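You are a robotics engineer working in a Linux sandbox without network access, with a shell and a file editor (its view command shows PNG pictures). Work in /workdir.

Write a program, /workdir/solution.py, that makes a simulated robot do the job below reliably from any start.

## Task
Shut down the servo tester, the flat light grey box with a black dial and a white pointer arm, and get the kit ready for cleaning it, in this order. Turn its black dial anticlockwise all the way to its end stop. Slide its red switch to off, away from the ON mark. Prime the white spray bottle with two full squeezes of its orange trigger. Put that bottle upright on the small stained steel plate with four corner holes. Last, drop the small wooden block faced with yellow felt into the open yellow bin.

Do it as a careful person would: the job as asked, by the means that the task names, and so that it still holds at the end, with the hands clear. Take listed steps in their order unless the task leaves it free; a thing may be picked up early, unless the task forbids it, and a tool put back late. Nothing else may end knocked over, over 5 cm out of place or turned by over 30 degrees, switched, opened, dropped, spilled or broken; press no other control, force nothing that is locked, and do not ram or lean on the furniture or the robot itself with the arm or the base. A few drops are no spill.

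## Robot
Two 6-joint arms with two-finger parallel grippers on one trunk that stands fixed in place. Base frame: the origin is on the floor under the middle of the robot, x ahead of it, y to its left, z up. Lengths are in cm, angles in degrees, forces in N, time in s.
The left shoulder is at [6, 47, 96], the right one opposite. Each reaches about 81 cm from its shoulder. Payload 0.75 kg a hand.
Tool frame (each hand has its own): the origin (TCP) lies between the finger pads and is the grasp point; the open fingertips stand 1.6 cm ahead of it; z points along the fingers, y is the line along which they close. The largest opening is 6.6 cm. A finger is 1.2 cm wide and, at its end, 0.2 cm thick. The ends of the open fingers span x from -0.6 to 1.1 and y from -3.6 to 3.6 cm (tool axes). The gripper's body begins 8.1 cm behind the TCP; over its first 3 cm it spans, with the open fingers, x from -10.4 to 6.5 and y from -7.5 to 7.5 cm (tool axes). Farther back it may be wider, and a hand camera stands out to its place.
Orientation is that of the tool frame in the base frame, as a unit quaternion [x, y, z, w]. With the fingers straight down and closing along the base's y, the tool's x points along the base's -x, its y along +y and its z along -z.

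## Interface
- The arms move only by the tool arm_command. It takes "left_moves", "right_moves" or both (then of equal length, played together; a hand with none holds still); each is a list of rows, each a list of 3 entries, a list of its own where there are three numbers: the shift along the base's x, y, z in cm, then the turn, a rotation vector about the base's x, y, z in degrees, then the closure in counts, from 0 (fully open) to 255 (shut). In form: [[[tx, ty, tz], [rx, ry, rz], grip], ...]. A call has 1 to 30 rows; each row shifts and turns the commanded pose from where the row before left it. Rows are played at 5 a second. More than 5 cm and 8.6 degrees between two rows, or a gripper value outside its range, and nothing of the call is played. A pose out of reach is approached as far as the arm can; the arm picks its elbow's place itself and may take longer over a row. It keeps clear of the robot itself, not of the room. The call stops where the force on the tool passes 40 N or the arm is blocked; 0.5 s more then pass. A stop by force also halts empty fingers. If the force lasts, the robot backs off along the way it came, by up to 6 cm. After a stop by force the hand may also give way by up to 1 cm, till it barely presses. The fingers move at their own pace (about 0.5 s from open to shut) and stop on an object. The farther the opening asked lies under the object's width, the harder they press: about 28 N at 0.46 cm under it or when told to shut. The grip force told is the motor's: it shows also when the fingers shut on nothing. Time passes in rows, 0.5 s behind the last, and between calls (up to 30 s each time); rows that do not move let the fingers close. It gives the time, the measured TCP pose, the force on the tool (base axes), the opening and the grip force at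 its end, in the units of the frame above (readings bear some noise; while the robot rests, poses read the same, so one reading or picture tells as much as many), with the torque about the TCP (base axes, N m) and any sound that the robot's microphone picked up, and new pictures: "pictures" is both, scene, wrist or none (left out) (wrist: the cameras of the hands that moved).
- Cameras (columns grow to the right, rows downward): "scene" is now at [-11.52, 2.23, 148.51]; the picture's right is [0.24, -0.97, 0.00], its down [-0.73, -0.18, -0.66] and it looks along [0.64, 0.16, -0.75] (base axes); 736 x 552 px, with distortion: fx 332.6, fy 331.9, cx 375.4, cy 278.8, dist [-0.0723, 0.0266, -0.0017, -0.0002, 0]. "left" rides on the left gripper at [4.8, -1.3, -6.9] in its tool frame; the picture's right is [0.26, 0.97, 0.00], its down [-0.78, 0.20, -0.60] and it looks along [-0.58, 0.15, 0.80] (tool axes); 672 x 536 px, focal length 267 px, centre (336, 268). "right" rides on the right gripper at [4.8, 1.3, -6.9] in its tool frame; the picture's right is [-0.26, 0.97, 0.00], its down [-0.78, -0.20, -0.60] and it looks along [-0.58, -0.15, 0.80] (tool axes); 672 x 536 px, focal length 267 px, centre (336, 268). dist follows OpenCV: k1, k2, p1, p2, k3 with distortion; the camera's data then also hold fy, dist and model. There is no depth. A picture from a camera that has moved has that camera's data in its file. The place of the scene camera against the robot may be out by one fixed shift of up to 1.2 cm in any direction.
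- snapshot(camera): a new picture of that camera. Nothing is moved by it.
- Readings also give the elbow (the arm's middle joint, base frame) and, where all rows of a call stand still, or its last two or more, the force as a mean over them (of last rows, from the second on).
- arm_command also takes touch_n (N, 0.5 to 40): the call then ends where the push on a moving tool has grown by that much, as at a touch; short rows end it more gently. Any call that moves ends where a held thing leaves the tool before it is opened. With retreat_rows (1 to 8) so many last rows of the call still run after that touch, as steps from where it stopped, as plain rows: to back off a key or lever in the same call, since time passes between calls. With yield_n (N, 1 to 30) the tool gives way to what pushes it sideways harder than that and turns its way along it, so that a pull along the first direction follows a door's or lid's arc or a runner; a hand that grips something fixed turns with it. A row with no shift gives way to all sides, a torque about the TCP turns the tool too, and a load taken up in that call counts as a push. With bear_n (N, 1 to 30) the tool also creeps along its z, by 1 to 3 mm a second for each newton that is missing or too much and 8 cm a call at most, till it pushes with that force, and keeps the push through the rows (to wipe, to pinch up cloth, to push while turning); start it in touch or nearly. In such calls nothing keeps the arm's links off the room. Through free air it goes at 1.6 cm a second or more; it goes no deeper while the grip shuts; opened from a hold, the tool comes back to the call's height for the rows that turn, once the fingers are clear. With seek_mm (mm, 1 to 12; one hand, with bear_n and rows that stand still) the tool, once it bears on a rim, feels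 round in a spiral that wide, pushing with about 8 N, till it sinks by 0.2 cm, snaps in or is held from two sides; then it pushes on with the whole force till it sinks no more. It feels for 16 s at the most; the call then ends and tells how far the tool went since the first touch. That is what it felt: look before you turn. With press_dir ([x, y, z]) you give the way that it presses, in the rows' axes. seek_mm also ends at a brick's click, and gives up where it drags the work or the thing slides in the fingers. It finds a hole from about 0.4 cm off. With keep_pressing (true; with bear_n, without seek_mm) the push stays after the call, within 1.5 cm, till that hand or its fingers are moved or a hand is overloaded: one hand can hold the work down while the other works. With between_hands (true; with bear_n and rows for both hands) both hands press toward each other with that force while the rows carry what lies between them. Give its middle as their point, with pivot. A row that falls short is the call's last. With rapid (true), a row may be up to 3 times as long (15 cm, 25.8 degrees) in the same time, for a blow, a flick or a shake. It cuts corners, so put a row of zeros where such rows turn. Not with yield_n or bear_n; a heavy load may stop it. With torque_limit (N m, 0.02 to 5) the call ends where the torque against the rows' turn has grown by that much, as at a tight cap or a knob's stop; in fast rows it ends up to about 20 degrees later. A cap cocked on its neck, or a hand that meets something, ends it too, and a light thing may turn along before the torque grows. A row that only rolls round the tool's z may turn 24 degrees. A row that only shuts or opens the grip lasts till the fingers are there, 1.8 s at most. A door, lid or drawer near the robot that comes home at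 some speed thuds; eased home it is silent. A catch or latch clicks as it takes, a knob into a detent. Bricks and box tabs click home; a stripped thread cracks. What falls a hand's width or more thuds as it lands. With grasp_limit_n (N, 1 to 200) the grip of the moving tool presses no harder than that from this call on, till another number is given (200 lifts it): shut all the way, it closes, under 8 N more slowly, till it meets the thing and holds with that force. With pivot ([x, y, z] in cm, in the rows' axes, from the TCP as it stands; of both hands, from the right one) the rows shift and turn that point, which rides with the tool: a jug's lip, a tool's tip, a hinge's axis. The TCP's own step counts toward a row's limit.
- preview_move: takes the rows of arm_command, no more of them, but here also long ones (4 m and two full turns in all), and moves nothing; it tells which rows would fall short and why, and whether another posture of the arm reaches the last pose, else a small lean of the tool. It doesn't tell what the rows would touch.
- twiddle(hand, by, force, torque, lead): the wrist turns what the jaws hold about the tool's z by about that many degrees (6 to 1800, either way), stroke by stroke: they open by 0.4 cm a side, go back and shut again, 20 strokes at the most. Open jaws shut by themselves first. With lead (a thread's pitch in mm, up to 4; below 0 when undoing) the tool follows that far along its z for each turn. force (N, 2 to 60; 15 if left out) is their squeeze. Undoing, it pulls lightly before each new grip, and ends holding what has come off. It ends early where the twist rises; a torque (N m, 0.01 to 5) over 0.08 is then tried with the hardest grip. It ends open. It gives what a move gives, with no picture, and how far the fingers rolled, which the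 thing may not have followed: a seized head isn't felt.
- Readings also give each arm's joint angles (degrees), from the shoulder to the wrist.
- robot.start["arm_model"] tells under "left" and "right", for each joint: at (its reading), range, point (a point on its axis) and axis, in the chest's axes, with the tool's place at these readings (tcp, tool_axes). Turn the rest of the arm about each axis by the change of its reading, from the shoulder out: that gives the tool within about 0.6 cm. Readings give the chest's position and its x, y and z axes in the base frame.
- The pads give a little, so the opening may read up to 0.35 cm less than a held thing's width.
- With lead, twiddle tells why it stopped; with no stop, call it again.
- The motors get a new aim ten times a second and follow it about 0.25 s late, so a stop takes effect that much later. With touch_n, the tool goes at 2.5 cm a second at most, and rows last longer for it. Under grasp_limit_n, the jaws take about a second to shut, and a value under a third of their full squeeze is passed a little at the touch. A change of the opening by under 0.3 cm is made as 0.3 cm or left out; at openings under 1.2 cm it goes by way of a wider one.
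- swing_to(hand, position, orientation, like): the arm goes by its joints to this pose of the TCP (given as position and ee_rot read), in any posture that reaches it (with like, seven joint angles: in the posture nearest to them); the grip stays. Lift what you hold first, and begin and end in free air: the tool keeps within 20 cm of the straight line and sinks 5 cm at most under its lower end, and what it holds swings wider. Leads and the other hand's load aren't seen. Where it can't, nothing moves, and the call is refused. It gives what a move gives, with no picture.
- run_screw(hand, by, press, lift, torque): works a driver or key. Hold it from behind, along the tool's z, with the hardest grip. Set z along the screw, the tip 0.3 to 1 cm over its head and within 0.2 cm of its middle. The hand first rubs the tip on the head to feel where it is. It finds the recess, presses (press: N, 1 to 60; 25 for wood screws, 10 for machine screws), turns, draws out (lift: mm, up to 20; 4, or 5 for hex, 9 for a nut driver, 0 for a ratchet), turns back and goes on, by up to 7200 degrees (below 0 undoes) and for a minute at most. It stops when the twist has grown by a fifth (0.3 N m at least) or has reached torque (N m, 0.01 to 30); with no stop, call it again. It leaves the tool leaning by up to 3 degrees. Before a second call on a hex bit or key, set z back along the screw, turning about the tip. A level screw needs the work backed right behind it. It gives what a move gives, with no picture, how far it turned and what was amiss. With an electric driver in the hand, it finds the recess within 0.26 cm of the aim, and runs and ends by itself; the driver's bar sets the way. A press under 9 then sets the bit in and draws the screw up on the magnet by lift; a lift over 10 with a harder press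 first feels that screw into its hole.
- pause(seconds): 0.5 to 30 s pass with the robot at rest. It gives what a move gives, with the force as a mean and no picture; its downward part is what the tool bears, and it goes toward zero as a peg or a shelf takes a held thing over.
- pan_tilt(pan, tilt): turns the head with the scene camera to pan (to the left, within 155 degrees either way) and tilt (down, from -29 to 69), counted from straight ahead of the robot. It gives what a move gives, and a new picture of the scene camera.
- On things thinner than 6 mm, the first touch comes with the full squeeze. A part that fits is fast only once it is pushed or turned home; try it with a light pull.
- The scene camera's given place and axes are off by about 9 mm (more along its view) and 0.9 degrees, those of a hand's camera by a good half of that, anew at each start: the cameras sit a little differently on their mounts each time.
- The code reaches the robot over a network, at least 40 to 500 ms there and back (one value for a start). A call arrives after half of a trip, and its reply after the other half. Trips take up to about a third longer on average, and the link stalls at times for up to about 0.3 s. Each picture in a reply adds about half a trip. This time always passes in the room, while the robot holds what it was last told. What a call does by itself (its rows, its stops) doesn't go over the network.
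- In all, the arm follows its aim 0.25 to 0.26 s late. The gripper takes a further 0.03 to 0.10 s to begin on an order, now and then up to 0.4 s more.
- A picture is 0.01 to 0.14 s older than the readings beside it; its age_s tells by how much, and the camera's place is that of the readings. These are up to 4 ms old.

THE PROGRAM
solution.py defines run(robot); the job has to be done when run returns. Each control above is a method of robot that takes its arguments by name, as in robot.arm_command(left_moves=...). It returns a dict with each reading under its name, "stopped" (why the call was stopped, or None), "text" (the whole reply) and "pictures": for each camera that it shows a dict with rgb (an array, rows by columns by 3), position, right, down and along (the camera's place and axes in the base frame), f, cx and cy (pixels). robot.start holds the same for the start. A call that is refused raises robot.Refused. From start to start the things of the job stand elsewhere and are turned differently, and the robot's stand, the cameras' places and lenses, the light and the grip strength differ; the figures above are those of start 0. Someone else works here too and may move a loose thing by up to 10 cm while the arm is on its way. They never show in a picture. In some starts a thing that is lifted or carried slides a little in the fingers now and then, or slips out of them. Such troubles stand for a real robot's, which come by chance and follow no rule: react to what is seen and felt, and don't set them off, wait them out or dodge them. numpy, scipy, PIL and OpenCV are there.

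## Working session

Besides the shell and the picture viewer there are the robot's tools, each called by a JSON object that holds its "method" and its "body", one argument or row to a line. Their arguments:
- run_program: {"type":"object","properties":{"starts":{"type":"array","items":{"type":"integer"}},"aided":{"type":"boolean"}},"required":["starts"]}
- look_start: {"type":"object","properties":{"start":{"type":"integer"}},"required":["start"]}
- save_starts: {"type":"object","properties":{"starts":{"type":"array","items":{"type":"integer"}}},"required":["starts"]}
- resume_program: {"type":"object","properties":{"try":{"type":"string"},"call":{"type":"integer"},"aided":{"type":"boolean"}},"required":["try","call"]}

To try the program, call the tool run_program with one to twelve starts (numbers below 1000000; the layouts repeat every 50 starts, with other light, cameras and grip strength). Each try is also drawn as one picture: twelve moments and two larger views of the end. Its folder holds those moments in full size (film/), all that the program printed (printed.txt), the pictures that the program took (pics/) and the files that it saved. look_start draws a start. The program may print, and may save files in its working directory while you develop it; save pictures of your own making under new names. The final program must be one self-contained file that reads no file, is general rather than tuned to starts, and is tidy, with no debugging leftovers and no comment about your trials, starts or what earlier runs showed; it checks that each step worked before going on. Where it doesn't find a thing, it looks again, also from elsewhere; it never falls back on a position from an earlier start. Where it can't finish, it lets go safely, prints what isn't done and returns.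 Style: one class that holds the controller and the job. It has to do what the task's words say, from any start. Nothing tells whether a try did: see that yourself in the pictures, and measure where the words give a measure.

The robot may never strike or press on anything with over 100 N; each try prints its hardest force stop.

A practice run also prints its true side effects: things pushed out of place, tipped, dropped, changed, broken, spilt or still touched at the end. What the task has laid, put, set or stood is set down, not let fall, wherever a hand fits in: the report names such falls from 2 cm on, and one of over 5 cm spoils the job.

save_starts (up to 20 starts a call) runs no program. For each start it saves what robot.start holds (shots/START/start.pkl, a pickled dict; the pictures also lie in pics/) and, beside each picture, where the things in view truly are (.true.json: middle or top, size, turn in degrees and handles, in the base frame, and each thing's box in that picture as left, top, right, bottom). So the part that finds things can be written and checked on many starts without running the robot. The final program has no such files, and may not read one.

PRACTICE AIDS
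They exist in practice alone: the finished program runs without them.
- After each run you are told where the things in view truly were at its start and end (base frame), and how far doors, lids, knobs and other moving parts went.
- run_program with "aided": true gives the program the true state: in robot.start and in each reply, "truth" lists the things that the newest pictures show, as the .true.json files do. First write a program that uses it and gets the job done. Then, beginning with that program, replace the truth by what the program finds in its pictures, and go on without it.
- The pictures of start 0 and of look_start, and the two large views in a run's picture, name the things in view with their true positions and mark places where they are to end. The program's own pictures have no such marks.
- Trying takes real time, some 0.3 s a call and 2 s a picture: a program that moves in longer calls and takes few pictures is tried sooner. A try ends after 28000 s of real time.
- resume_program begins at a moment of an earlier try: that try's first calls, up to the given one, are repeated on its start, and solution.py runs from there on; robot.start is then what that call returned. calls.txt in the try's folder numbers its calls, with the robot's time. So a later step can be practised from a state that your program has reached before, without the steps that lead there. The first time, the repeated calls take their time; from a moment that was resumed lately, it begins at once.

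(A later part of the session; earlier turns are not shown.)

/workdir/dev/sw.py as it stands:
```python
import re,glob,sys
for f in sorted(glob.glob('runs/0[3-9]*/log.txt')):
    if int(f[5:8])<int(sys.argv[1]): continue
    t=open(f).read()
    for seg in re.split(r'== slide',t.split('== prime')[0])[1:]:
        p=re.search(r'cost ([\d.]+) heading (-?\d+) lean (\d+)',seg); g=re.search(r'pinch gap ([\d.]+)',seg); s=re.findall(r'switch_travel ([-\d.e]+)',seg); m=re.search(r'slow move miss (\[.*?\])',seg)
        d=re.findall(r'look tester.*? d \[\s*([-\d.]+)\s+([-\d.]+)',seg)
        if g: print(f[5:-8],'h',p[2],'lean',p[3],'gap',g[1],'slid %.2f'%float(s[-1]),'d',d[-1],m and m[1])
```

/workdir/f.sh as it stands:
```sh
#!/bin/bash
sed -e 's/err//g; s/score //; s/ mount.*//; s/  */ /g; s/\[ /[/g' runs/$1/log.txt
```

{"method": "run_program", "body": {
  "starts": [67,76,77,78,79,60],
  "aided": true
}}

```text
start 67: the program ran to its end; ended at 244 s after 218 calls; force stops 0; side effects: none; picture: runs/038_start67/film.png
truly, at the start (base frame, cm): servo dial middle [57.4, -26.1, 94.3], turned to 80.0 degrees (shut 0.0, open 120.0); servo tester switch middle [55.6, -22.6, 93.8], slid to 1.0 (shut 0.0, open 1.0); flux remover bottle trigger middle [47.6, 0.6, 108.0], turned to -0.0 degrees (shut 0.0, open 20.0); flux remover bottle middle [47.5, 3.6, 101.2], turned 92.0 degrees; steel plate middle [61.1, 1.8, 90.2], turned 123.0 degrees; felt block middle [50.6, 15.4, 91.8], turned -7.0 degrees; parts bin middle [52.4, 34.2, 92.6], turned -123.0 degrees; wire brush middle [51.5, -82.0, 92.0], turned -88.0 degrees
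truly, at the end (base frame, cm): servo dial middle [56.9, -26.7, 94.3], turned to 0.0 degrees (shut 0.0, open 120.0); servo tester switch middle [54.1, -23.2, 93.8], slid to -0.0 (shut 0.0, open 1.0); flux remover bottle trigger middle [61.4, -1.0, 108.5], turned to -0.0 degrees (shut 0.0, open 20.0); flux remover bottle middle [59.7, 1.6, 101.7], turned 124.0 degrees; steel plate middle [61.1, 1.8, 90.2], turned 123.0 degrees; felt block middle [52.5, 34.5, 92.2], turned 66.0 degrees; parts bin middle [52.4, 34.2, 92.6], turned -122.0 degrees; vice screw bar middle [38.6, 77.0, 94.6], turned to 0.0 degrees (shut 0.0, open 200.0); vice jaw middle [46.1, 77.0, 97.0], slid to 0.0 (shut 0.0, open 8.0); sanding block middle [54.0, 56.0, 91.5], turned -85.0 degrees; servo horn middle [57.7, -34.3, 95.8], turned to -60.0 degrees (shut -70.0, open 70.0); sweep key middle [54.0, -29.8, 93.4], slid to -0.0 (shut 0.0, open 0.2)
truly, parts that move: servo dial turns from 0 (shut) to 120 (open) degrees: 80 at the start, -0 to 80.2 on the way, 0 at the end; servo tester switch slides from 0 (shut) to 10 (open) mm: 10 at the start, -0 to 10 on the way, -0 at the end; flux remover bottle trigger turns from 0 (shut) to 20 (open) degrees: -0 at the start, -0 to 20 on the way, -0 at the end; servo horn turns from -70 (shut) to 70 (open) degrees: 20 at the start, -60 to 20 on the way, -60 at the end; sweep key slides from 0 (shut) to 2 (open) mm: -0 at the start, -0 to -0 on the way, -0 at the end; vice screw bar turns from 0 (shut) to 200 (open) degrees: 0 at the start, 0 to 0 on the way, 0 at the end; vice jaw slides from 0 (shut) to 80 (open) mm: 0 at the start, 0 to 0 on the way, 0 at the end; test key slides from 0 (shut) to 2 (open) mm: -0 at the start, -0 to -0 on the way, -0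 at the end
All done.

start 76: the program ran to its end; ended at 207 s after 172 calls; force stops 0; side effects: none; picture: runs/038_start76/film.png
truly, at the start (base frame, cm): servo dial middle [47.4, -26.1, 94.3], turned to 80.0 degrees (shut 0.0, open 120.0); servo tester switch middle [45.6, -22.6, 93.8], slid to 1.0 (shut 0.0, open 1.0); flux remover bottle trigger middle [53.3, -5.5, 108.0], turned to -0.0 degrees (shut 0.0, open 20.0); flux remover bottle middle [51.1, -7.6, 101.2], turned -136.0 degrees; steel plate middle [52.0, 12.0, 90.2], turned -90.0 degrees; felt block middle [40.9, 16.4, 91.8], turned 153.0 degrees; parts bin middle [47.6, 30.5, 92.6], turned 105.0 degrees; sweep key middle [44.5, -29.2, 93.4], slid to -0.0 (shut 0.0, open 0.2); servo tester middle [48.0, -30.0, 92.7], turned -90.0 degrees; servo horn middle [48.6, -34.8, 95.8], turned to 20.0 degrees (shut -70.0, open 70.0)
truly, at the end (base frame, cm): servo dial middle [47.0, -26.1, 94.3], turned to 0.0 degrees (shut 0.0, open 120.0); servo tester switch middle [44.1, -22.7, 93.8], slid to -0.0 (shut 0.0, open 1.0); flux remover bottle trigger middle [51.2, 16.7, 108.5], turned to -0.0 degrees (shut 0.0, open 20.0); flux remover bottle middle [50.9, 13.7, 101.7], turned -95.0 degrees; steel plate middle [52.0, 12.0, 90.2], turned -90.0 degrees; felt block middle [47.7, 30.1, 92.2], turned 111.0 degrees; parts bin middle [47.7, 30.5, 92.6], turned 106.0 degrees; sanding block middle [44.0, 56.0, 91.5], turned -85.0 degrees; vice jaw middle [36.1, 77.0, 97.0], slid to 0.0 (shut 0.0, open 8.0); vice screw bar middle [28.6, 77.0, 94.6], turned to 0.0 degrees (shut 0.0, open 200.0); servo horn middle [48.2, -33.7, 95.8], turned to -60.0 degrees (shut -70.0, open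 70.0); sweep key middle [44.3, -29.3, 93.4], slid to -0.0 (shut 0.0, open 0.2); servo tester middle [47.8, -30.0, 92.7], turned -88.0 degrees; printed panel middle [57.0, 56.0, 90.6], turned -87.0 degrees; spare fuse middle [63.0, -50.5, 91.8], turned -90.0 degrees; spare fuse middle [63.0, -55.0, 91.8], turned -90.0 degrees
truly, parts that move: servo dial turns from 0 (shut) to 120 (open) degrees: 80 at the start, 0 to 80 on the way, 0 at the end; servo tester switch slides from 0 (shut) to 10 (open) mm: 10 at the start, -0 to 10 on the way, -0 at the end; flux remover bottle trigger turns from 0 (shut) to 20 (open) degrees: -0 at the start, -0 to 20 on the way, -0 at the end; sweep key slides from 0 (shut) to 2 (open) mm: -0 at the start, -0 to -0 on the way, -0 at the end; servo horn turns from -70 (shut) to 70 (open) degrees: 20 at the start, -60 to 20 on the way, -60 at the end; test key slides from 0 (shut) to 2 (open) mm: -0 at the start, -0 to -0 on the way, -0 at the end; vice jaw slides from 0 (shut) to 80 (open) mm: 0 at the start, 0 to 0 on the way, 0 at the end; vice screw bar turns from 0 (shut) to 200 (open) degrees: 0 at the start, 0 to 0 on the way, 0 at the end
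Setback (drop the block into the bin): the block is not where it was
All done.

start 77: the program ran to its end; ended at 193 s after 173 calls; force stops 0; side effects: none; picture: runs/038_start77/film.png
truly, at the start (base frame, cm): servo dial middle [42.4, -31.1, 94.3], turned to 80.0 degrees (shut 0.0, open 120.0); servo tester switch middle [40.6, -27.6, 93.8], slid to 1.0 (shut 0.0, open 1.0); flux remover bottle trigger middle [49.2, -12.4, 108.0], turned to -0.0 degrees (shut 0.0, open 20.0); flux remover bottle middle [51.8, -14.0, 101.2], turned -33.0 degrees; steel plate middle [47.8, 12.0, 90.2], turned 82.0 degrees; felt block middle [32.6, 10.6, 91.8], turned -60.0 degrees; parts bin middle [41.8, 32.2, 92.6], turned -111.0 degrees; sweep key middle [39.5, -34.2, 93.4], slid to -0.0 (shut 0.0, open 0.2); servo tester middle [43.0, -35.0, 92.7], turned -90.0 degrees; servo horn middle [43.6, -39.8, 95.8], turned to 20.0 degrees (shut -70.0, open 70.0); drive gear middle [60.5, 15.0, 90.7], turned -90.0 degrees
truly, at the end (base frame, cm): servo dial middle [42.0, -31.2, 94.3], turned to 0.0 degrees (shut 0.0, open 120.0); servo tester switch middle [39.0, -27.9, 93.8], slid to -0.0 (shut 0.0, open 1.0); flux remover bottle trigger middle [45.2, 15.4, 108.5], turned to -0.0 degrees (shut 0.0, open 20.0); flux remover bottle middle [47.0, 13.0, 101.7], turned -54.0 degrees; steel plate middle [47.8, 12.0, 90.2], turned 82.0 degrees; felt block middle [42.1, 32.1, 92.2], turned -114.0 degrees; parts bin middle [42.0, 32.1, 92.6], turned -110.0 degrees; sanding block middle [39.0, 51.0, 91.5], turned -85.0 degrees; vice jaw middle [31.1, 72.0, 97.0], slid to 0.0 (shut 0.0, open 8.0); servo horn middle [43.3, -38.8, 95.8], turned to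 -60.0 degrees (shut -70.0, open 70.0); vice screw bar middle [23.6, 72.0, 94.6], turned to 0.0 degrees (shut 0.0, open 200.0); sweep key middle [39.3, -34.5, 93.4], slid to -0.0 (shut 0.0, open 0.2); servo tester middle [42.9, -35.1, 92.7], turned -86.0 degrees; printed panel middle [52.0, 51.0, 90.6], turned -87.0 degrees; test key middle [57.9, -46.0, 93.0], slid to -0.0 (shut 0.0, open 0.2); spare fuse middle [58.0, -55.5, 91.8], turned -90.0 degrees
truly, parts that move: servo dial turns from 0 (shut) to 120 (open) degrees: 80 at the start, -0 to 80.3 on the way, 0 at the end; servo tester switch slides from 0 (shut) to 10 (open) mm: 10 at the start, -0 to 10 on the way, -0 at the end; flux remover bottle trigger turns from 0 (shut) to 20 (open) degrees: -0 at the start, -0 to 20 on the way, -0 at the end; sweep key slides from 0 (shut) to 2 (open) mm: -0 at the start, -0 to -0 on the way, -0 at the end; servo horn turns from -70 (shut) to 70 (open) degrees: 20 at the start, -60 to 20.1 on the way, -60 at the end; test key slides from 0 (shut) to 2 (open) mm: -0 at the start, -0 to -0 on the way, -0 at the end; vice jaw slides from 0 (shut) to 80 (open) mm: 0 at the start, 0 to 0 on the way, 0 at the end; vice screw bar turns from 0 (shut) to 200 (open) degrees: 0 at the start, 0 to 0 on the way, 0 at the end
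All done.

start 78: the program ran to its end; ended at 236 s after 217 calls; force stops 1, the hardest at 40 N; side effects: none; picture: runs/038_start78/film.png
truly, at the start (base frame, cm): servo dial middle [47.4, -26.1, 94.3], turned to 80.0 degrees (shut 0.0, open 120.0); servo tester switch middle [45.6, -22.6, 93.8], slid to 1.0 (shut 0.0, open 1.0); flux remover bottle trigger middle [55.4, -4.9, 108.0], turned to -0.0 degrees (shut 0.0, open 20.0); flux remover bottle middle [58.3, -5.9, 101.2], turned -17.0 degrees; steel plate middle [52.0, 12.0, 90.2], turned -90.0 degrees; felt block middle [40.7, 9.8, 91.8], turned 168.0 degrees; parts bin middle [42.7, 26.4, 92.6], turned -21.0 degrees; sweep key middle [44.5, -29.2, 93.4], slid to -0.0 (shut 0.0, open 0.2); sanding block middle [44.0, 56.0, 91.5], turned -85.0 degrees; servo horn middle [48.6, -34.8, 95.8], turned to 20.1 degrees (shut -70.0, open 70.0); servo tester middle [48.0, -30.0, 92.7], turned -90.0 degrees; vice jaw middle [36.1, 77.0, 97.0], slid to 0.0 (shut 0.0, open 8.0); vice screw bar middle [28.6, 77.0, 94.6], turned to 0.0 degrees (shut 0.0, open 200.0); printed panel middle [57.0, 56.0, 90.6], turned -87.0 degrees; servo middle [65.6, 58.0, 92.0], turned -96.0 degrees
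truly, at the end (base frame, cm): servo dial middle [47.3, -26.3, 94.3], turned to 0.0 degrees (shut 0.0, open 120.0); servo tester switch middle [44.5, -22.8, 93.8], slid to -0.0 (shut 0.0, open 1.0); flux remover bottle trigger middle [47.6, 13.8, 108.5], turned to -0.0 degrees (shut 0.0, open 20.0); flux remover bottle middle [50.5, 12.8, 101.7], turned -19.0 degrees; steel plate middle [52.0, 12.0, 90.2], turned -90.0 degrees; felt block middle [43.4, 26.7, 92.2], turned 164.0 degrees; parts bin middle [42.7, 26.4, 92.6], turned -20.0 degrees; sanding block middle [44.0, 56.0, 91.5], turned -85.0 degrees; vice jaw middle [36.1, 77.0, 97.0], slid to 0.0 (shut 0.0, open 8.0); vice screw bar middle [28.6, 77.0, 94.6], turned to 0.0 degrees (shut 0.0, open 200.0); servo horn middle [48.2, -33.9, 95.8], turned to -60.0 degrees (shut -70.0, open 70.0); sweep key middle [44.4, -29.4, 93.4], slid to -0.0 (shut 0.0, open 0.2); printed panel middle [57.0, 56.0, 90.6], turned -87.0 degrees; servo tester middle [47.9, -30.2, 92.7], turned -90.0 degrees; wire brush middle [41.5, -82.0, 92.0], turned -88.0 degrees; spare fuse middle [63.0, -50.5, 91.8], turned -90.0 degrees
truly, parts that move: servo dial turns from 0 (shut) to 120 (open) degrees: 80 at the start, -0 to 80.1 on the way, 0 at the end; servo tester switch slides from 0 (shut) to 10 (open) mm: 10 at the start, -0 to 10 on the way, -0 at the end; flux remover bottle trigger turns from 0 (shut) to 20 (open) degrees: -0 at the start, -0 to 20 on the way, -0 at the end; sweep key slides from 0 (shut) to 2 (open) mm: -0 at the start, -0 to -0 on the way, -0 at the end; servo horn turns from -70 (shut) to 70 (open) degrees: 20.1 at the start, -60 to 20.1 on the way, -60 at the end; vice jaw slides from 0 (shut) to 80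 (open) mm: 0 at the start, 0 to 0 on the way, 0 at the end; vice screw bar turns from 0 (shut) to 200 (open) degrees: 0 at the start, 0 to 0 on the way, 0 at the end; test key slides from 0 (shut) to 2 (open) mm: -0 at the start, -0 to -0 on the way, -0 at the end
Setback (slide the switch to off): the switch is not at off
Setback (slide the switch to off): stopped in row 3 (right hand): the force on the tool passed its limit at 40 N (the readings are from after the stop); the commanded pose is now the measured one
All done.

start 79: the program ran to its end; ended at 250 s after 216 calls; force stops 0; side effects: none; picture: runs/038_start79/film.png
truly, at the start (base frame, cm): servo dial middle [57.4, -31.1, 94.3], turned to 80.0 degrees (shut 0.0, open 120.0); servo tester switch middle [55.6, -27.6, 93.8], slid to 1.0 (shut 0.0, open 1.0); flux remover bottle trigger middle [57.7, -20.5, 108.0], turned to -0.0 degrees (shut 0.0, open 20.0); flux remover bottle middle [54.8, -19.5, 101.2], turned 161.0 degrees; steel plate middle [61.7, 5.9, 90.2], turned -99.0 degrees; felt block middle [47.7, 15.9, 91.8], turned -85.0 degrees; parts bin middle [61.6, 22.4, 92.6], turned -17.0 degrees; vice screw bar middle [38.6, 72.0, 94.6], turned to 0.0 degrees (shut 0.0, open 200.0); sanding block middle [54.0, 51.0, 91.5], turned -85.0 degrees; vice jaw middle [46.1, 72.0, 97.0], slid to 0.0 (shut 0.0, open 8.0); sweep key middle [54.5, -34.2, 93.4], slid to -0.0 (shut 0.0, open 0.2); servo tester middle [58.0, -35.0, 92.7], turned -90.0 degrees; servo horn middle [58.6, -39.8, 95.8], turned to 20.1 degrees (shut -70.0, open 70.0)
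truly, at the end (base frame, cm): servo dial middle [56.8, -32.1, 94.3], turned to 0.0 degrees (shut 0.0, open 120.0); servo tester switch middle [53.8, -28.7, 93.8], slid to -0.0 (shut 0.0, open 1.0); flux remover bottle middle [63.2, 6.9, 101.7], turned -163.0 degrees; steel plate middle [61.7, 5.9, 90.2], turned -99.0 degrees; felt block middle [62.4, 21.9, 92.2], turned -26.0 degrees; parts bin middle [61.6, 22.4, 92.6], turned -17.0 degrees; vice screw bar middle [38.6, 72.0, 94.6], turned to 0.0 degrees (shut 0.0, open 200.0); vice jaw middle [46.1, 72.0, 97.0], slid to 0.0 (shut 0.0, open 8.0); sanding block middle [54.0, 51.0, 91.5], turned -85.0 degrees; servo horn middle [58.2, -39.6, 95.8], turned to -60.0 degrees (shut -70.0, open 70.0); sweep key middle [54.1, -35.3, 93.4], slid to -0.0 (shut 0.0, open 0.2); servo tester middle [57.7, -35.9, 92.7], turned -86.0 degrees
truly, parts that move: servo dial turns from 0 (shut) to 120 (open) degrees: 80 at the start, 0 to 80.1 on the way, 0 at the end; servo tester switch slides from 0 (shut) to 10 (open) mm: 10 at the start, -0 to 10 on the way, -0 at the end; flux remover bottle trigger turns from 0 (shut) to 20 (open) degrees: -0 at the start, -0 to 20 on the way, -0 at the end; vice screw bar turns from 0 (shut) to 200 (open) degrees: 0 at the start, 0 to 0 on the way, 0 at the end; vice jaw slides from 0 (shut) to 80 (open) mm: 0 at the start, 0 to 0 on the way, 0 at the end; sweep key slides from 0 (shut) to 2 (open) mm: -0 at the start, -0 to -0 on the way, -0 at the end; servo horn turns from -70 (shut) to 70 (open) degrees: 20.1 at the start, -60 to 20.1 on the way, -60 at the end; test key slides from 0 (shut) to 2 (open) mm: -0 at the start, -0 to -0 on the way, -0 at the end
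All done.

start 60: the program ran to its end; ended at 197 s after 158 calls; force stops 0; side effects: none; picture: runs/038_start60/film.png
truly, at the start (base frame, cm): servo dial middle [57.4, -26.1, 94.3], turned to 80.0 degrees (shut 0.0, open 120.0); servo tester switch middle [55.6, -22.6, 93.8], slid to 1.0 (shut 0.0, open 1.0); flux remover bottle trigger middle [47.7, -4.9, 108.0], turned to -0.0 degrees (shut 0.0, open 20.0); flux remover bottle middle [49.6, -2.5, 101.2], turned 49.0 degrees; steel plate middle [62.6, 16.4, 90.2], turned -81.0 degrees; felt block middle [50.8, 20.1, 91.8], turned -148.0 degrees; parts bin middle [66.0, 37.6, 92.6], turned -32.0 degrees; wire brush middle [51.5, -82.0, 92.0], turned -88.0 degrees
truly, at the end (base frame, cm): servo dial middle [57.0, -26.4, 94.3], turned to 0.0 degrees (shut 0.0, open 120.0); servo tester switch middle [54.1, -22.9, 93.8], slid to -0.0 (shut 0.0, open 1.0); flux remover bottle trigger middle [60.2, 13.2, 108.5], turned to -0.0 degrees (shut 0.0, open 20.0); flux remover bottle middle [62.1, 15.5, 101.7], turned 51.0 degrees; steel plate middle [62.6, 16.4, 90.2], turned -80.0 degrees; felt block middle [67.0, 37.0, 92.2], turned 148.0 degrees; parts bin middle [66.0, 37.6, 92.6], turned -32.0 degrees; vice screw bar middle [38.6, 77.0, 94.6], turned to 0.0 degrees (shut 0.0, open 200.0); vice jaw middle [46.1, 77.0, 97.0], slid to 0.0 (shut 0.0, open 8.0); sanding block middle [54.0, 56.0, 91.5], turned -85.0 degrees; servo horn middle [58.0, -34.0, 95.8], turned to -60.0 degrees (shut -70.0, open 70.0); sweep key middle [54.1, -29.5, 93.4], slid to -0.0 (shut 0.0, open 0.2)
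truly, parts that move: servo dial turns from 0 (shut) to 120 (open) degrees: 80 at the start, -0 to 80.2 on the way, 0 at the end; servo tester switch slides from 0 (shut) to 10 (open) mm: 10 at the start, -0 to 10 on the way, -0 at the end; flux remover bottle trigger turns from 0 (shut) to 20 (open) degrees: -0 at the start, -0 to 20 on the way, -0 at the end; servo horn turns from -70 (shut) to 70 (open) degrees: 20 at the start, -60 to 20 on the way, -60 at the end; sweep key slides from 0 (shut) to 2 (open) mm: -0 at the start, -0 to -0 on the way, -0 at the end; vice screw bar turns from 0 (shut) to 200 (open) degrees: 0 at the start, 0 to 0 on the way, 0 at the end; vice jaw slides from 0 (shut) to 80 (open) mm: 0 at the start, 0 to 0 on the way, 0 at the end; test key slides from 0 (shut) to 2 (open) mm: -0 at the start, -0 to -0 on the way, -0 at the end
All done.
```

```bash
cd /workdir && ls && wc -l src/*.py && ./f.sh 038_start78 | head -150; python dev/sw.py 38
```

```text
build.sh
crop.py
dev
f.sh
fit_block.png
fit_bottle.png
fit_tester.png
lg.sh
m.png
m2.png
m3.png
mont.py
o1.txt
o2.txt
pics
runs
shots
solution.py
src
src_v1
src_v2
src_v3
start0
tab.py
  445 src/a_base.py
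  116 src/b_arm.py
  555 src/c_job.py
  362 src/d_steps.py
 1478 total
 4.5 [3] == turn the dial to its stop
 5.6 [5] survey 4.4s bottle 0.38 (1.7 -1.4 0.0 y-1 t0) block 0.62 (0.8 -0.9 0.0 y1 t0) bin 0.49 (0.6 -0.8 0.0 y3 t0) tester 0.30 (0.9 -1.8 0.0 y-0 t0) plate 0.24 (1.0 -0.9 0.0 y1 t0)
 5.6 [5] plan tester right flip 1 cost 0.27 heading -15 lean 12 [30. 11. 74. -9. 86. 45.] goal [52. -27.]
 13.6 [9] look tester 0.53 seen 0.99 (0.8 -0.9 -0.0 y4 t0) d [-0.14 0.94 -0.01 3.9 ] skew [-1. -0.8 -0.1 1.7 -2.6 0.7]
 16.1 [12] look tester 0.50 seen 0.87 (0.9 -1.0 -0.0 y3 t0) d [0.1 -0.15 0. -0.84] skew [-1. -0.9 -0.1 2.1 -2.7 1. ]
 17.5 [14] look tester 0.49 seen 0.82 (0.9 -1.1 -0.0 y2 t0) d [-0.01 -0.1 0. -0.41] skew [-1. -0.9 -0.1 2.2 -2.8 1. ]
 dial_mark -19.5
 21.5 [18] closed in, miss [-0.08 -0.04 0.04] [0.1 0. 0.1] 
 24.6 [20] pinch gap 2.34
 [21] heard : click, click
 32.4 [25] look tester 0.51 seen 0.87 (-0.2 0.2 -0.4 y2 t3) d [-0.19 -0.01 0. 0.49] skew [0.4 0.2 0.3 -1. 0.6 0.8]
 dial_mark 61.5
 32.4 [25] -> True
 37.6 [28] == slide the switch to off
 37.6 [29] survey 0.5s bottle 0.57 (1.8 -0.6 0.0 y1 t0) block 0.88 (0.8 -0.2 0.0 y1 t0) bin 0.71 (0.3 -0.2 0.0 y1 t0) tester 0.41 (0.9 -1.1 0.0 y-1 t0) plate 0.31 (1.0 -0.1 0.0 y1 t0)
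 37.6 [29] plan tester right flip 1 cost 0.25 heading 1 lean 12 [34. 9. 77. -7. 84. 33.] goal [48. -31.]
 41.7 [33] look tester 0.49 seen 0.97 (0.9 -0.5 -0.0 y3 t0) d [0. 0.56 -0.01 3.81] skew [-0.6 -0.8 -0.2 2.1 -1.7 0.5]
 44.3 [36] look tester 0.45 seen 0.88 (1.0 -0.7 -0.0 y3 t0) d [0.09 -0.18 0. -0.64] skew [-0.6 -0.9 -0.2 2.4 -1.8 0.6]
 45.7 [38] look tester 0.41 seen 0.80 (0.9 -0.8 -0.0 y2 t0) d [-0.05 -0.09 0. -0.43] skew [-0.6 -0.8 -0.1 2.4 -1.8 0.6]
 switch_travel -0.02080022132109438
 47.9 [40] closed in, miss [0.02 -0.03 0.07] [0.2 0.3 0.2] 
 49.9 [42] pinch gap 1.53
 [43] MOVED tester [48. -30.1 92.7] > [47.1 -30.3 92.7] yaw -89.0 > -88.0 0
 52.1 [43] slow move miss [-0.41 0.21 -0.04] gap 1.53
 55.9 [48] look tester 0.37 seen 0.86 (1.2 -0.8 -0.0 y2 t0) d [-1.19 0.08 0. 0.13] skew [-0.9 -0.9 -0.1 2.4 -2.2 0.3]
 switch_travel 0.00134994219424589
Setback (slide the switch to off): the switch is not at off
 61.7 [51] == slide the switch to off
 61.7 [52] survey 0.6s bottle 0.58 (1.9 -0.3 0.0 y1 t0) block 0.89 (0.8 0.1 0.0 y0 t0) bin 0.70 (0.3 0.1 0.0 y0 t0) tester 0.40 (0.9 -0.9 0.0 y-0 t0) plate 0.34 (0.9 0.2 0.0 y1 t0)
 61.7 [52] plan tester right flip 1 cost 0.30 heading 92 lean 12 [23. 13. 72. 11. 91. -68.] goal [46. -31.]
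 65.6 [56] look tester 0.53 seen 0.98 (0.6 -0.4 -0.0 y3 t0) d [-0.3 0.49 -0. 3.54] skew [0.9 -0.3 -0.1 0.8 2.4 0.7]
 68.4 [59] look tester 0.53 seen 0.98 (0.6 -0.6 -0.0 y2 t0) d [0.05 -0.2 -0. -1.16] skew [1. -0.2 -0.1 0.7 2.7 1.2]
 70.6 [62] look tester 0.46 seen 0.98 (0.6 -0.7 -0.0 y2 t0) d [-0.04 -0.09 -0. -0.22] skew [1. -0.3 -0.1 0.6 2.8 0.9]
 switch_travel -0.006348620294457374
 73.9 [65] closed in, miss [-0.08 -0.06 0.06] [0.1 -0.1 0.1] 
 76.0 [67] pinch gap 1.11
 [68] MOVED tester [46.5 -30.1 92.7] > [47.4 -30. 92.7] yaw -89.0 > -90.0 0
 77.4 [68] slow move miss [0.22 -0.03 0. ] gap 1.11
 [69] STOPPED stopped in row 3 (right hand): the force on the tool passed its limit at 40 N (the readings are from after the stop); the commanded pose is now the measured one [([45.02, -22.45, 95.49], [-5.5, -3.5, -2.0], [26.0, 19.3, 0.0, 85.2, 15.2, 72.4, -72.7])]
Setback (slide the switch to off): stopped in row 3 (right hand): the force on the tool passed its limit at 40 N (the readings are from after the stop); the commanded pose is now the measured one
 84.1 [73] == slide the switch to off
 84.1 [74] survey 0.7s bottle 0.56 (1.6 -0.2 0.0 y-1 t0) block 0.86 (0.5 0.3 0.0 y0 t0) bin 0.70 (-0.0 0.3 0.0 y0 t0) tester 0.46 (0.6 -0.7 0.0 y-0 t0) plate 0.32 (0.7 0.5 0.0 y1 t0)
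 84.1 [74] plan tester right flip 1 cost 0.54 heading -179 lean 0 [31. 21. 59. 0. 100. -149.] goal [47. -31.]
 90.8 [80] look tester 0.64 seen 0.99 (0.6 -0.9 -0.0 y3 t0) d [-0.04 -0.18 -0.01 3.9 ] skew [0.4 1.1 -0.1 -3.2 1.3 0.9]
 94.3 [84] look tester 0.59 seen 0.99 (0.6 -1.0 -0.0 y3 t0) d [0. -0.09 0. -0.77] skew [0.3 1.2 -0.1 -3.5 1. 1. ]
 95.7 [86] look tester 0.54 seen 0.93 (0.5 -1.0 -0.0 y2 t0) d [-0.09 -0.05 0. -0.36] skew [0.3 1.2 -0.1 -3.6 0.8 0.8]
 switch_travel -0.058286008220368335
103.1 [94] closed in, miss [0.06 0.08 -0.06] [0.3 -0.1 0.3] 
105.2 [96] pinch gap 1.5
 [97] MOVED tester [47.4 -30.1 92.7] > [48.4 -29.9 92.7] yaw -89.0 > -90.0 0
106.6 [97] slow move miss [0.02 -0.1 0.05] gap 1.5
 [98] heard : click
stops so far: 1, the hardest at 40 N
108.8 [98] slow move miss [-0.3 -0.12 0.08] gap 1.5
112.6 [103] look tester 0.60 seen 0.97 (0.6 -0.9 -0.0 y3 t0) d [-0.6 -0.15 0. 0.21] skew [0.4 1.2 -0.1 -3.7 0.8 0.7]
 switch_travel 0.984284961329211
112.6 [103] -> True
120.0 [108] == prime the bottle
120.0 [109] survey 1.4s bottle 0.54 (1.4 -0.5 0.0 y-1 t0) block 0.87 (0.4 -0.0 0.0 y0 t0) bin 0.72 (-0.2 0.0 0.0 y0 t0) tester 0.45 (0.6 -1.0 0.0 y0 t0) plate 0.30 (0.6 0.1 0.0 y1 t0)
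120.0 [109] plan bottle right flip 1 cost 0.41 heading 72 lean 88 [13. 24. 94. 104. 61. -121.] goal 
126.6 [114] look bottle 0.67 seen 1.00 (1.5 -1.5 0.0 y-3 t0) d [-0.3 0.89 0.01 -2.11] skew [0.8 0.4 0.2 -0.9 1.9 2.9]
128.9 [117] look bottle 0.65 seen 0.98 (1.4 -1.5 0.0 y-4 t0) d [0.03 0. -0.01 -0.27] skew [0.7 0.4 0.2 -1. 2. 2.8]
130.2 [119] look bottle 0.59 seen 0.95 (1.3 -1.4 -0.0 y-3 t0) d [0.14 0.01 -0. 0.4 ] skew [0.7 0.4 0.2 -1.1 2.1 2.7]
134.0 [123] closed in, miss [0.04 -0.02 -0.08] [0.1 0.1 -0.1] true [58.3 -5.9 101.2] yaw -17.0 tilt 0
 [125] heard : click
stops so far: 1, the hardest at 40 N
136.9 [125] squeeze gap 4.5 miss [-0. -0. -0.] true [58.2 -5.9 101.4] yaw -17.0 tilt 2
138.1 [126] squeeze gap 6.6 miss [0.1 0.2 0.1] true [57.9 -5.7 101.3] yaw -18.0 tilt 1
 [128] heard : click
stops so far: 1, the hardest at 40 N
140.5 [128] squeeze gap 4.47 miss [-0.1 -0.1 -0. ] true [58. -5.9 101.5] yaw -18.0 tilt 5
141.7 [129] squeeze gap 6.57 miss [0.1 0.1 0.1] true [57.8 -5.7 101.4] yaw -19.0 tilt 2
141.7 [129] -> True
141.7 [130] load 0.49 seen 0.82 [-0.2 0.5 -0. 0.6 -0.3 2.7] true [57.8 -5.7 101.4] yaw -19.0 tilt 2
143.8 [133] load 0.48 seen 0.95 [-0. 0.6 0. 0.3 -0.2 0.2] true [57.4 -5.6 101.2] yaw -19.0 tilt 0
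145.2 [135] load 0.46 seen 0.79 [0. -0. 0. -0.1 -0.2 0.3] true [57.4 -5.6 101.2] yaw -19.0 tilt 0
146.7 [137] load 0.50 seen 0.90 [0.1 -0.1 -0.1 0.1 0.4 0. ] true [57.4 -5.6 101.2] yaw -19.0 tilt 0
153.6 [141] == put the bottle on the plate
153.6 [142] survey 0.6s bottle 0.53 (1.3 -1.4 0.0 y-1 t0) block 0.87 (0.3 -0.9 0.0 y0 t0) bin 0.72 (-0.3 -0.9 0.0 y0 t0) tester 0.39 (0.5 -1.9 0.0 y0 t0) plate 0.31 (0.4 -0.8 0.0 y1 t0)
153.6 [143] survey 0.6s bottle 0.54 (1.3 -1.4 0.0 y-1 t0) block 0.92 (0.3 -0.9 0.0 y0 t0) bin 0.70 (-0.3 -0.9 0.0 y0 t0) tester 0.44 (0.4 -1.9 0.0 y-0 t0) plate 0.33 (0.4 -0.8 0.0 y1 t0)
153.6 [143] plan bottle right flip 1 cost 2.68 heading 70 lean 88 [13. 23. 97. 106. 61. -123.] goal [52. 11.]
160.4 [148] look bottle 0.68 seen 0.99 (1.5 -1.6 0.0 y-3 t0) d [-0.29 0.1 0.01 -2.12] skew [0.8 0.3 0. -0.8 1.8 2.9]
162.7 [151] look bottle 0.65 seen 0.79 (1.4 -1.6 0.0 y-3 t0) d [0.15 0.02 -0.01 0.4 ] skew [0.6 0.3 0. -1. 1.8 2.6]
164.1 [153] look bottle 0.60 seen 0.74 (1.3 -1.6 -0.0 y-2 t0) d [0.11 0.03 -0. 0.63] skew [0.6 0.3 0.1 -1. 1.9 2.5]
171.1 [161] closed in, miss [0. 0.07 0.22] [0. -0.4 0.4] true [57.4 -5.6 101.2] yaw -19.0 tilt 0
173.5 [163] pinch gap 2.67
 [164] MOVED bottle [57.4 -5.6 101.3] > [58.5 -5.3 104.2] yaw -19.0 > -19.0 1
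174.9 [164] carried, miss [0.95 0.33 0.52] [-0.05 -0.81 0.01] q [35.7 69.9] F [-9.8, -3.5, -9.7]
174.9 [164] lifted 3.0 gap 2.67
 [165] MOVED bottle [58.5 -5.3 104.2] > [50.4 12.6 105.6] yaw -19.0 > -19.0 2
179.4 [165] carried, miss [-0. -0.17 1.18] [0.87 -0.3 -0.03] q [44.8 51.5] F [-15.8, -18.5, -3.5]
179.4 [166] load 0.43 seen 0.21 [-0. 0. 0. -0.2 -0.4 -0. ] true [50.4 12.6 105.6] yaw -19.0 tilt 2
 [167] MOVED bottle [50.4 12.6 105.6] > [50.3 12.7 103.4] yaw -19.0 > -19.0 1
181.2 [167] carried, miss [-0.01 0.04 -0.39] [-0.11 0.04 -0.1 ] q [45.8 53.1] F [-4.8, -6.0, -1.4]
182.0 [168] carried, miss [0.02 -0. 0.04] [-0.26 0.13 -0.17] q [45.9 53.2] F [1.8, 3.5, 0.9]
 [169] MOVED bottle [50.4 12.7 103.2] > [50.3 12.7 101.8] yaw -19.0 > -18.0 1
183.4 [169] slow move miss [-0.06 0.11 -0.39] gap 2.67
184.4 [170] -> False
184.4 [171] load 0.55 seen 0.57 [-0. -0. 0.3 -0.7 1.6 -0.1] true [50.5 12.8 101.7] yaw -19.0 tilt 0
186.8 [174] load 0.47 seen 0.90 [-0.1 0.1 0.1 0.5 0.6 0.9] true [50.5 12.8 101.7] yaw -19.0 tilt 0
188.1 [176] load 0.45 seen 0.86 [-0.1 0. 0.1 0.1 -0.1 0.8] true [50.5 12.8 101.7] yaw -19.0 tilt 0
189.3 [178] load 0.46 seen 0.82 [-0.1 0. -0.1 -0.2 0.3 0.5] true [50.5 12.8 101.7] yaw -19.0 tilt 0
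190.9 [180] load 0.50 seen 0.89 [-0.1 -0.1 -0. 0.3 0.7 0.3] true [50.5 12.8 101.7] yaw -19.0 tilt 0
198.1 [184] == put the bottle on the plate
198.1 [185] survey 0.5s bottle 0.50 (1.0 -0.9 0.5 y-1 t0) block 0.89 (0.3 -1.0 0.0 y1 t0) bin 0.69 (-0.3 -1.0 0.0 y1 t0) tester 0.38 (0.4 -2.1 0.0 y-0 t0) plate 0.52 (0.3 -0.9 0.0 y1 t0)
198.1 [186] survey 1.4s bottle 0.48 (0.9 -1.0 0.5 y-1 t0) block 0.92 (0.3 -1.0 0.0 y0 t0) bin 0.69 (-0.3 -1.0 0.0 y0 t0) tester 0.37 (0.4 -2.1 0.0 y-0 t0) plate 0.51 (0.3 -0.9 0.0 y1 t0)
198.1 [186] -> True
198.1 [186] == drop the block into the bin
198.1 [187] survey 0.6s bottle 0.48 (1.0 -1.0 0.5 y-1 t0) block 0.93 (0.3 -1.0 0.0 y1 t0) bin 0.73 (-0.3 -1.0 0.0 y1 t0) tester 0.44 (0.4 -2.0 0.0 y0 t0) plate 0.55 (0.2 -0.9 0.0 y1 t0)
198.1 [188] survey 0.5s bottle 0.52 (1.0 -0.9 0.5 y-1 t0) block 0.93 (0.3 -1.0 0.0 y1 t0) bin 0.70 (-0.3 -1.0 0.0 y1 t0) tester 0.42 (0.4 -2.1 0.0 y0 t0) plate 0.54 (0.2 -0.9 0.0 y1 t0)
198.1 [188] plan block left flip 1 cost 1.59 heading -11 lean 40 [67. 4. 101. -39. 57. 72.] goal [42. 25.]
205.9 [192] look block 0.56 seen 1.00 (-0.0 -0.7 0.0 y1 t0) d [-0.39 0.26 0.01 -0.1 ] skew [0.1 -0. 0.2 -0.1 0.2 0.4]
207.8 [194] look block 0.37 seen 1.00 (0.2 -0.6 0.0 y0 t0) d [0.19 0.09 0.02 -0.14] skew [0.2 0. 0.4 -0.2 -0.3 0.4]
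209.6 [196] look block 0.38 seen 1.00 (0.3 -0.6 0.0 y0 t0) d [0.09 0.06 0.01 -0.29] skew [-0. 0.1 0.6 -0.5 -1.2 0.6]
214.1 [200] closed in, miss [0.1 0.01 0.04] [0. -0.3 0.2] 
216.7 [202] pinch gap 4.41
 [203] MOVED block [40.7 9.8 92. ] > [40.7 9.8 94.2] yaw 168.0 > 168.0 0
218.1 [203] carried, miss [0.02 0.08 -0.26] [0.12 -0.27 -0.07] q [15.4 97.5] F [1.2, 0.0, -9.5]
218.1 [203] lifted 2.2 gap 4.41
 [204] MOVED block [40.7 9.8 94.2] > [41.7 26.1 101.6] yaw 168.0 > 159.0 1
223.4 [204] carried, miss [-0.06 -0.11 0.12] [0.33 0.22 -0.04] q [-10.7 114.9] F [-9.7, 5.6, -5.6]
223.4 [205] load 0.48 seen 0.86 [0.2 -0.2 -0.2 0.5 2.6 -0.4] 
223.4 [206] look bin 0.72 seen 0.36 (-0.2 -0.0 -0.0 y2 t0) d [0.02 -0.61 -0.04 1.64] skew [-1. -0.2 0.1 -0. -2.7 1.1]
 [207] MOVED block [41.7 26.1 101.6] > [42.3 27.2 97.6] yaw 159.0 > 161.0 1
225.3 [207] carried, miss [0.15 -0.08 0.04] [-0.17 0.12 -0.18] q [-8.9 121.5] F [-0.1, -1.5, 6.2]
225.3 [208] look bin 0.62 seen 0.41 (0.2 0.2 -0.1 y1 t0) d [-0.32 -0.32 -0.02 -1.33] skew [-0. 0.3 -0.2 -1.4 -0.4 1.2]
 [209] MOVED block [42.3 27.2 97.6] > [43.4 26.8 95.9] yaw 161.0 > 160.0 4
226.4 [209] carried, miss [0.07 0.11 -0.1 ] [0.09 -0.07 0.39] q [-6.5 123.6] F [-0.4, -2.0, 6.5]
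 [210] MOVED block [43.4 26.8 95.9] > [43.4 26.7 92.2] yaw 160.0 > 164.0 0
230.3 [213] look bin 0.78 seen 0.99 (-0.4 -0.1 -0.1 y1 t0) d [0.48 0.46 -0.01 0.83] skew [0.4 0.1 -0.1 -0.6 0.6 0.3]
 bin_filled True
230.3 [213] -> True
235.5 [216] == see that the bottle still stands on the plate
235.5 [217] survey 1.7s bottle 0.51 (1.5 0.3 0.5 y-1 t0) block 0.00 (-0.5 -0.1 -0.1 y-4 t0) bin 0.28 (0.3 0.2 0.0 y1 t0) tester 0.42 (1.0 -0.8 0.0 y0 t0) plate 0.61 (0.7 0.3 0.0 y-0 t0)
235.5 [217] -> True
All done.
cpu 31 s
038_start60 h 2 lean 24 gap 1.52 slid 1.00 d ('-0.46', '-0.08') [-0.24 -0.05 -0.  ]
038_start67 h 0 lean 24 gap 1.51 slid 1.00 d ('-0.55', '-0.08') [-0.27  0.14 -0.  ]
038_start76 h 2 lean 12 gap 1.5 slid 0.99 d ('-0.33', '-0.05') [-0.27 -0.05 -0.02]
038_start77 h -88 lean 0 gap 1.09 slid 1.00 d ('-0.41', '-0.03') [-0.29 -0.01  0.01]
038_start78 h 1 lean 12 gap 1.53 slid 0.00 d ('-1.19', '0.08') [-0.41  0.21 -0.04]
038_start78 h 92 lean 12 gap 1.11 slid -0.01 d ('-0.04', '-0.09') [ 0.22 -0.03  0.  ]
038_start78 h -179 lean 0 gap 1.5 slid 0.98 d ('-0.6', '-0.15') [ 0.02 -0.1   0.05]
038_start79 h 92 lean 36 gap 1.1 slid 0.94 d ('-0.49', '-0.11') [-0.29  0.01  0.02]
```

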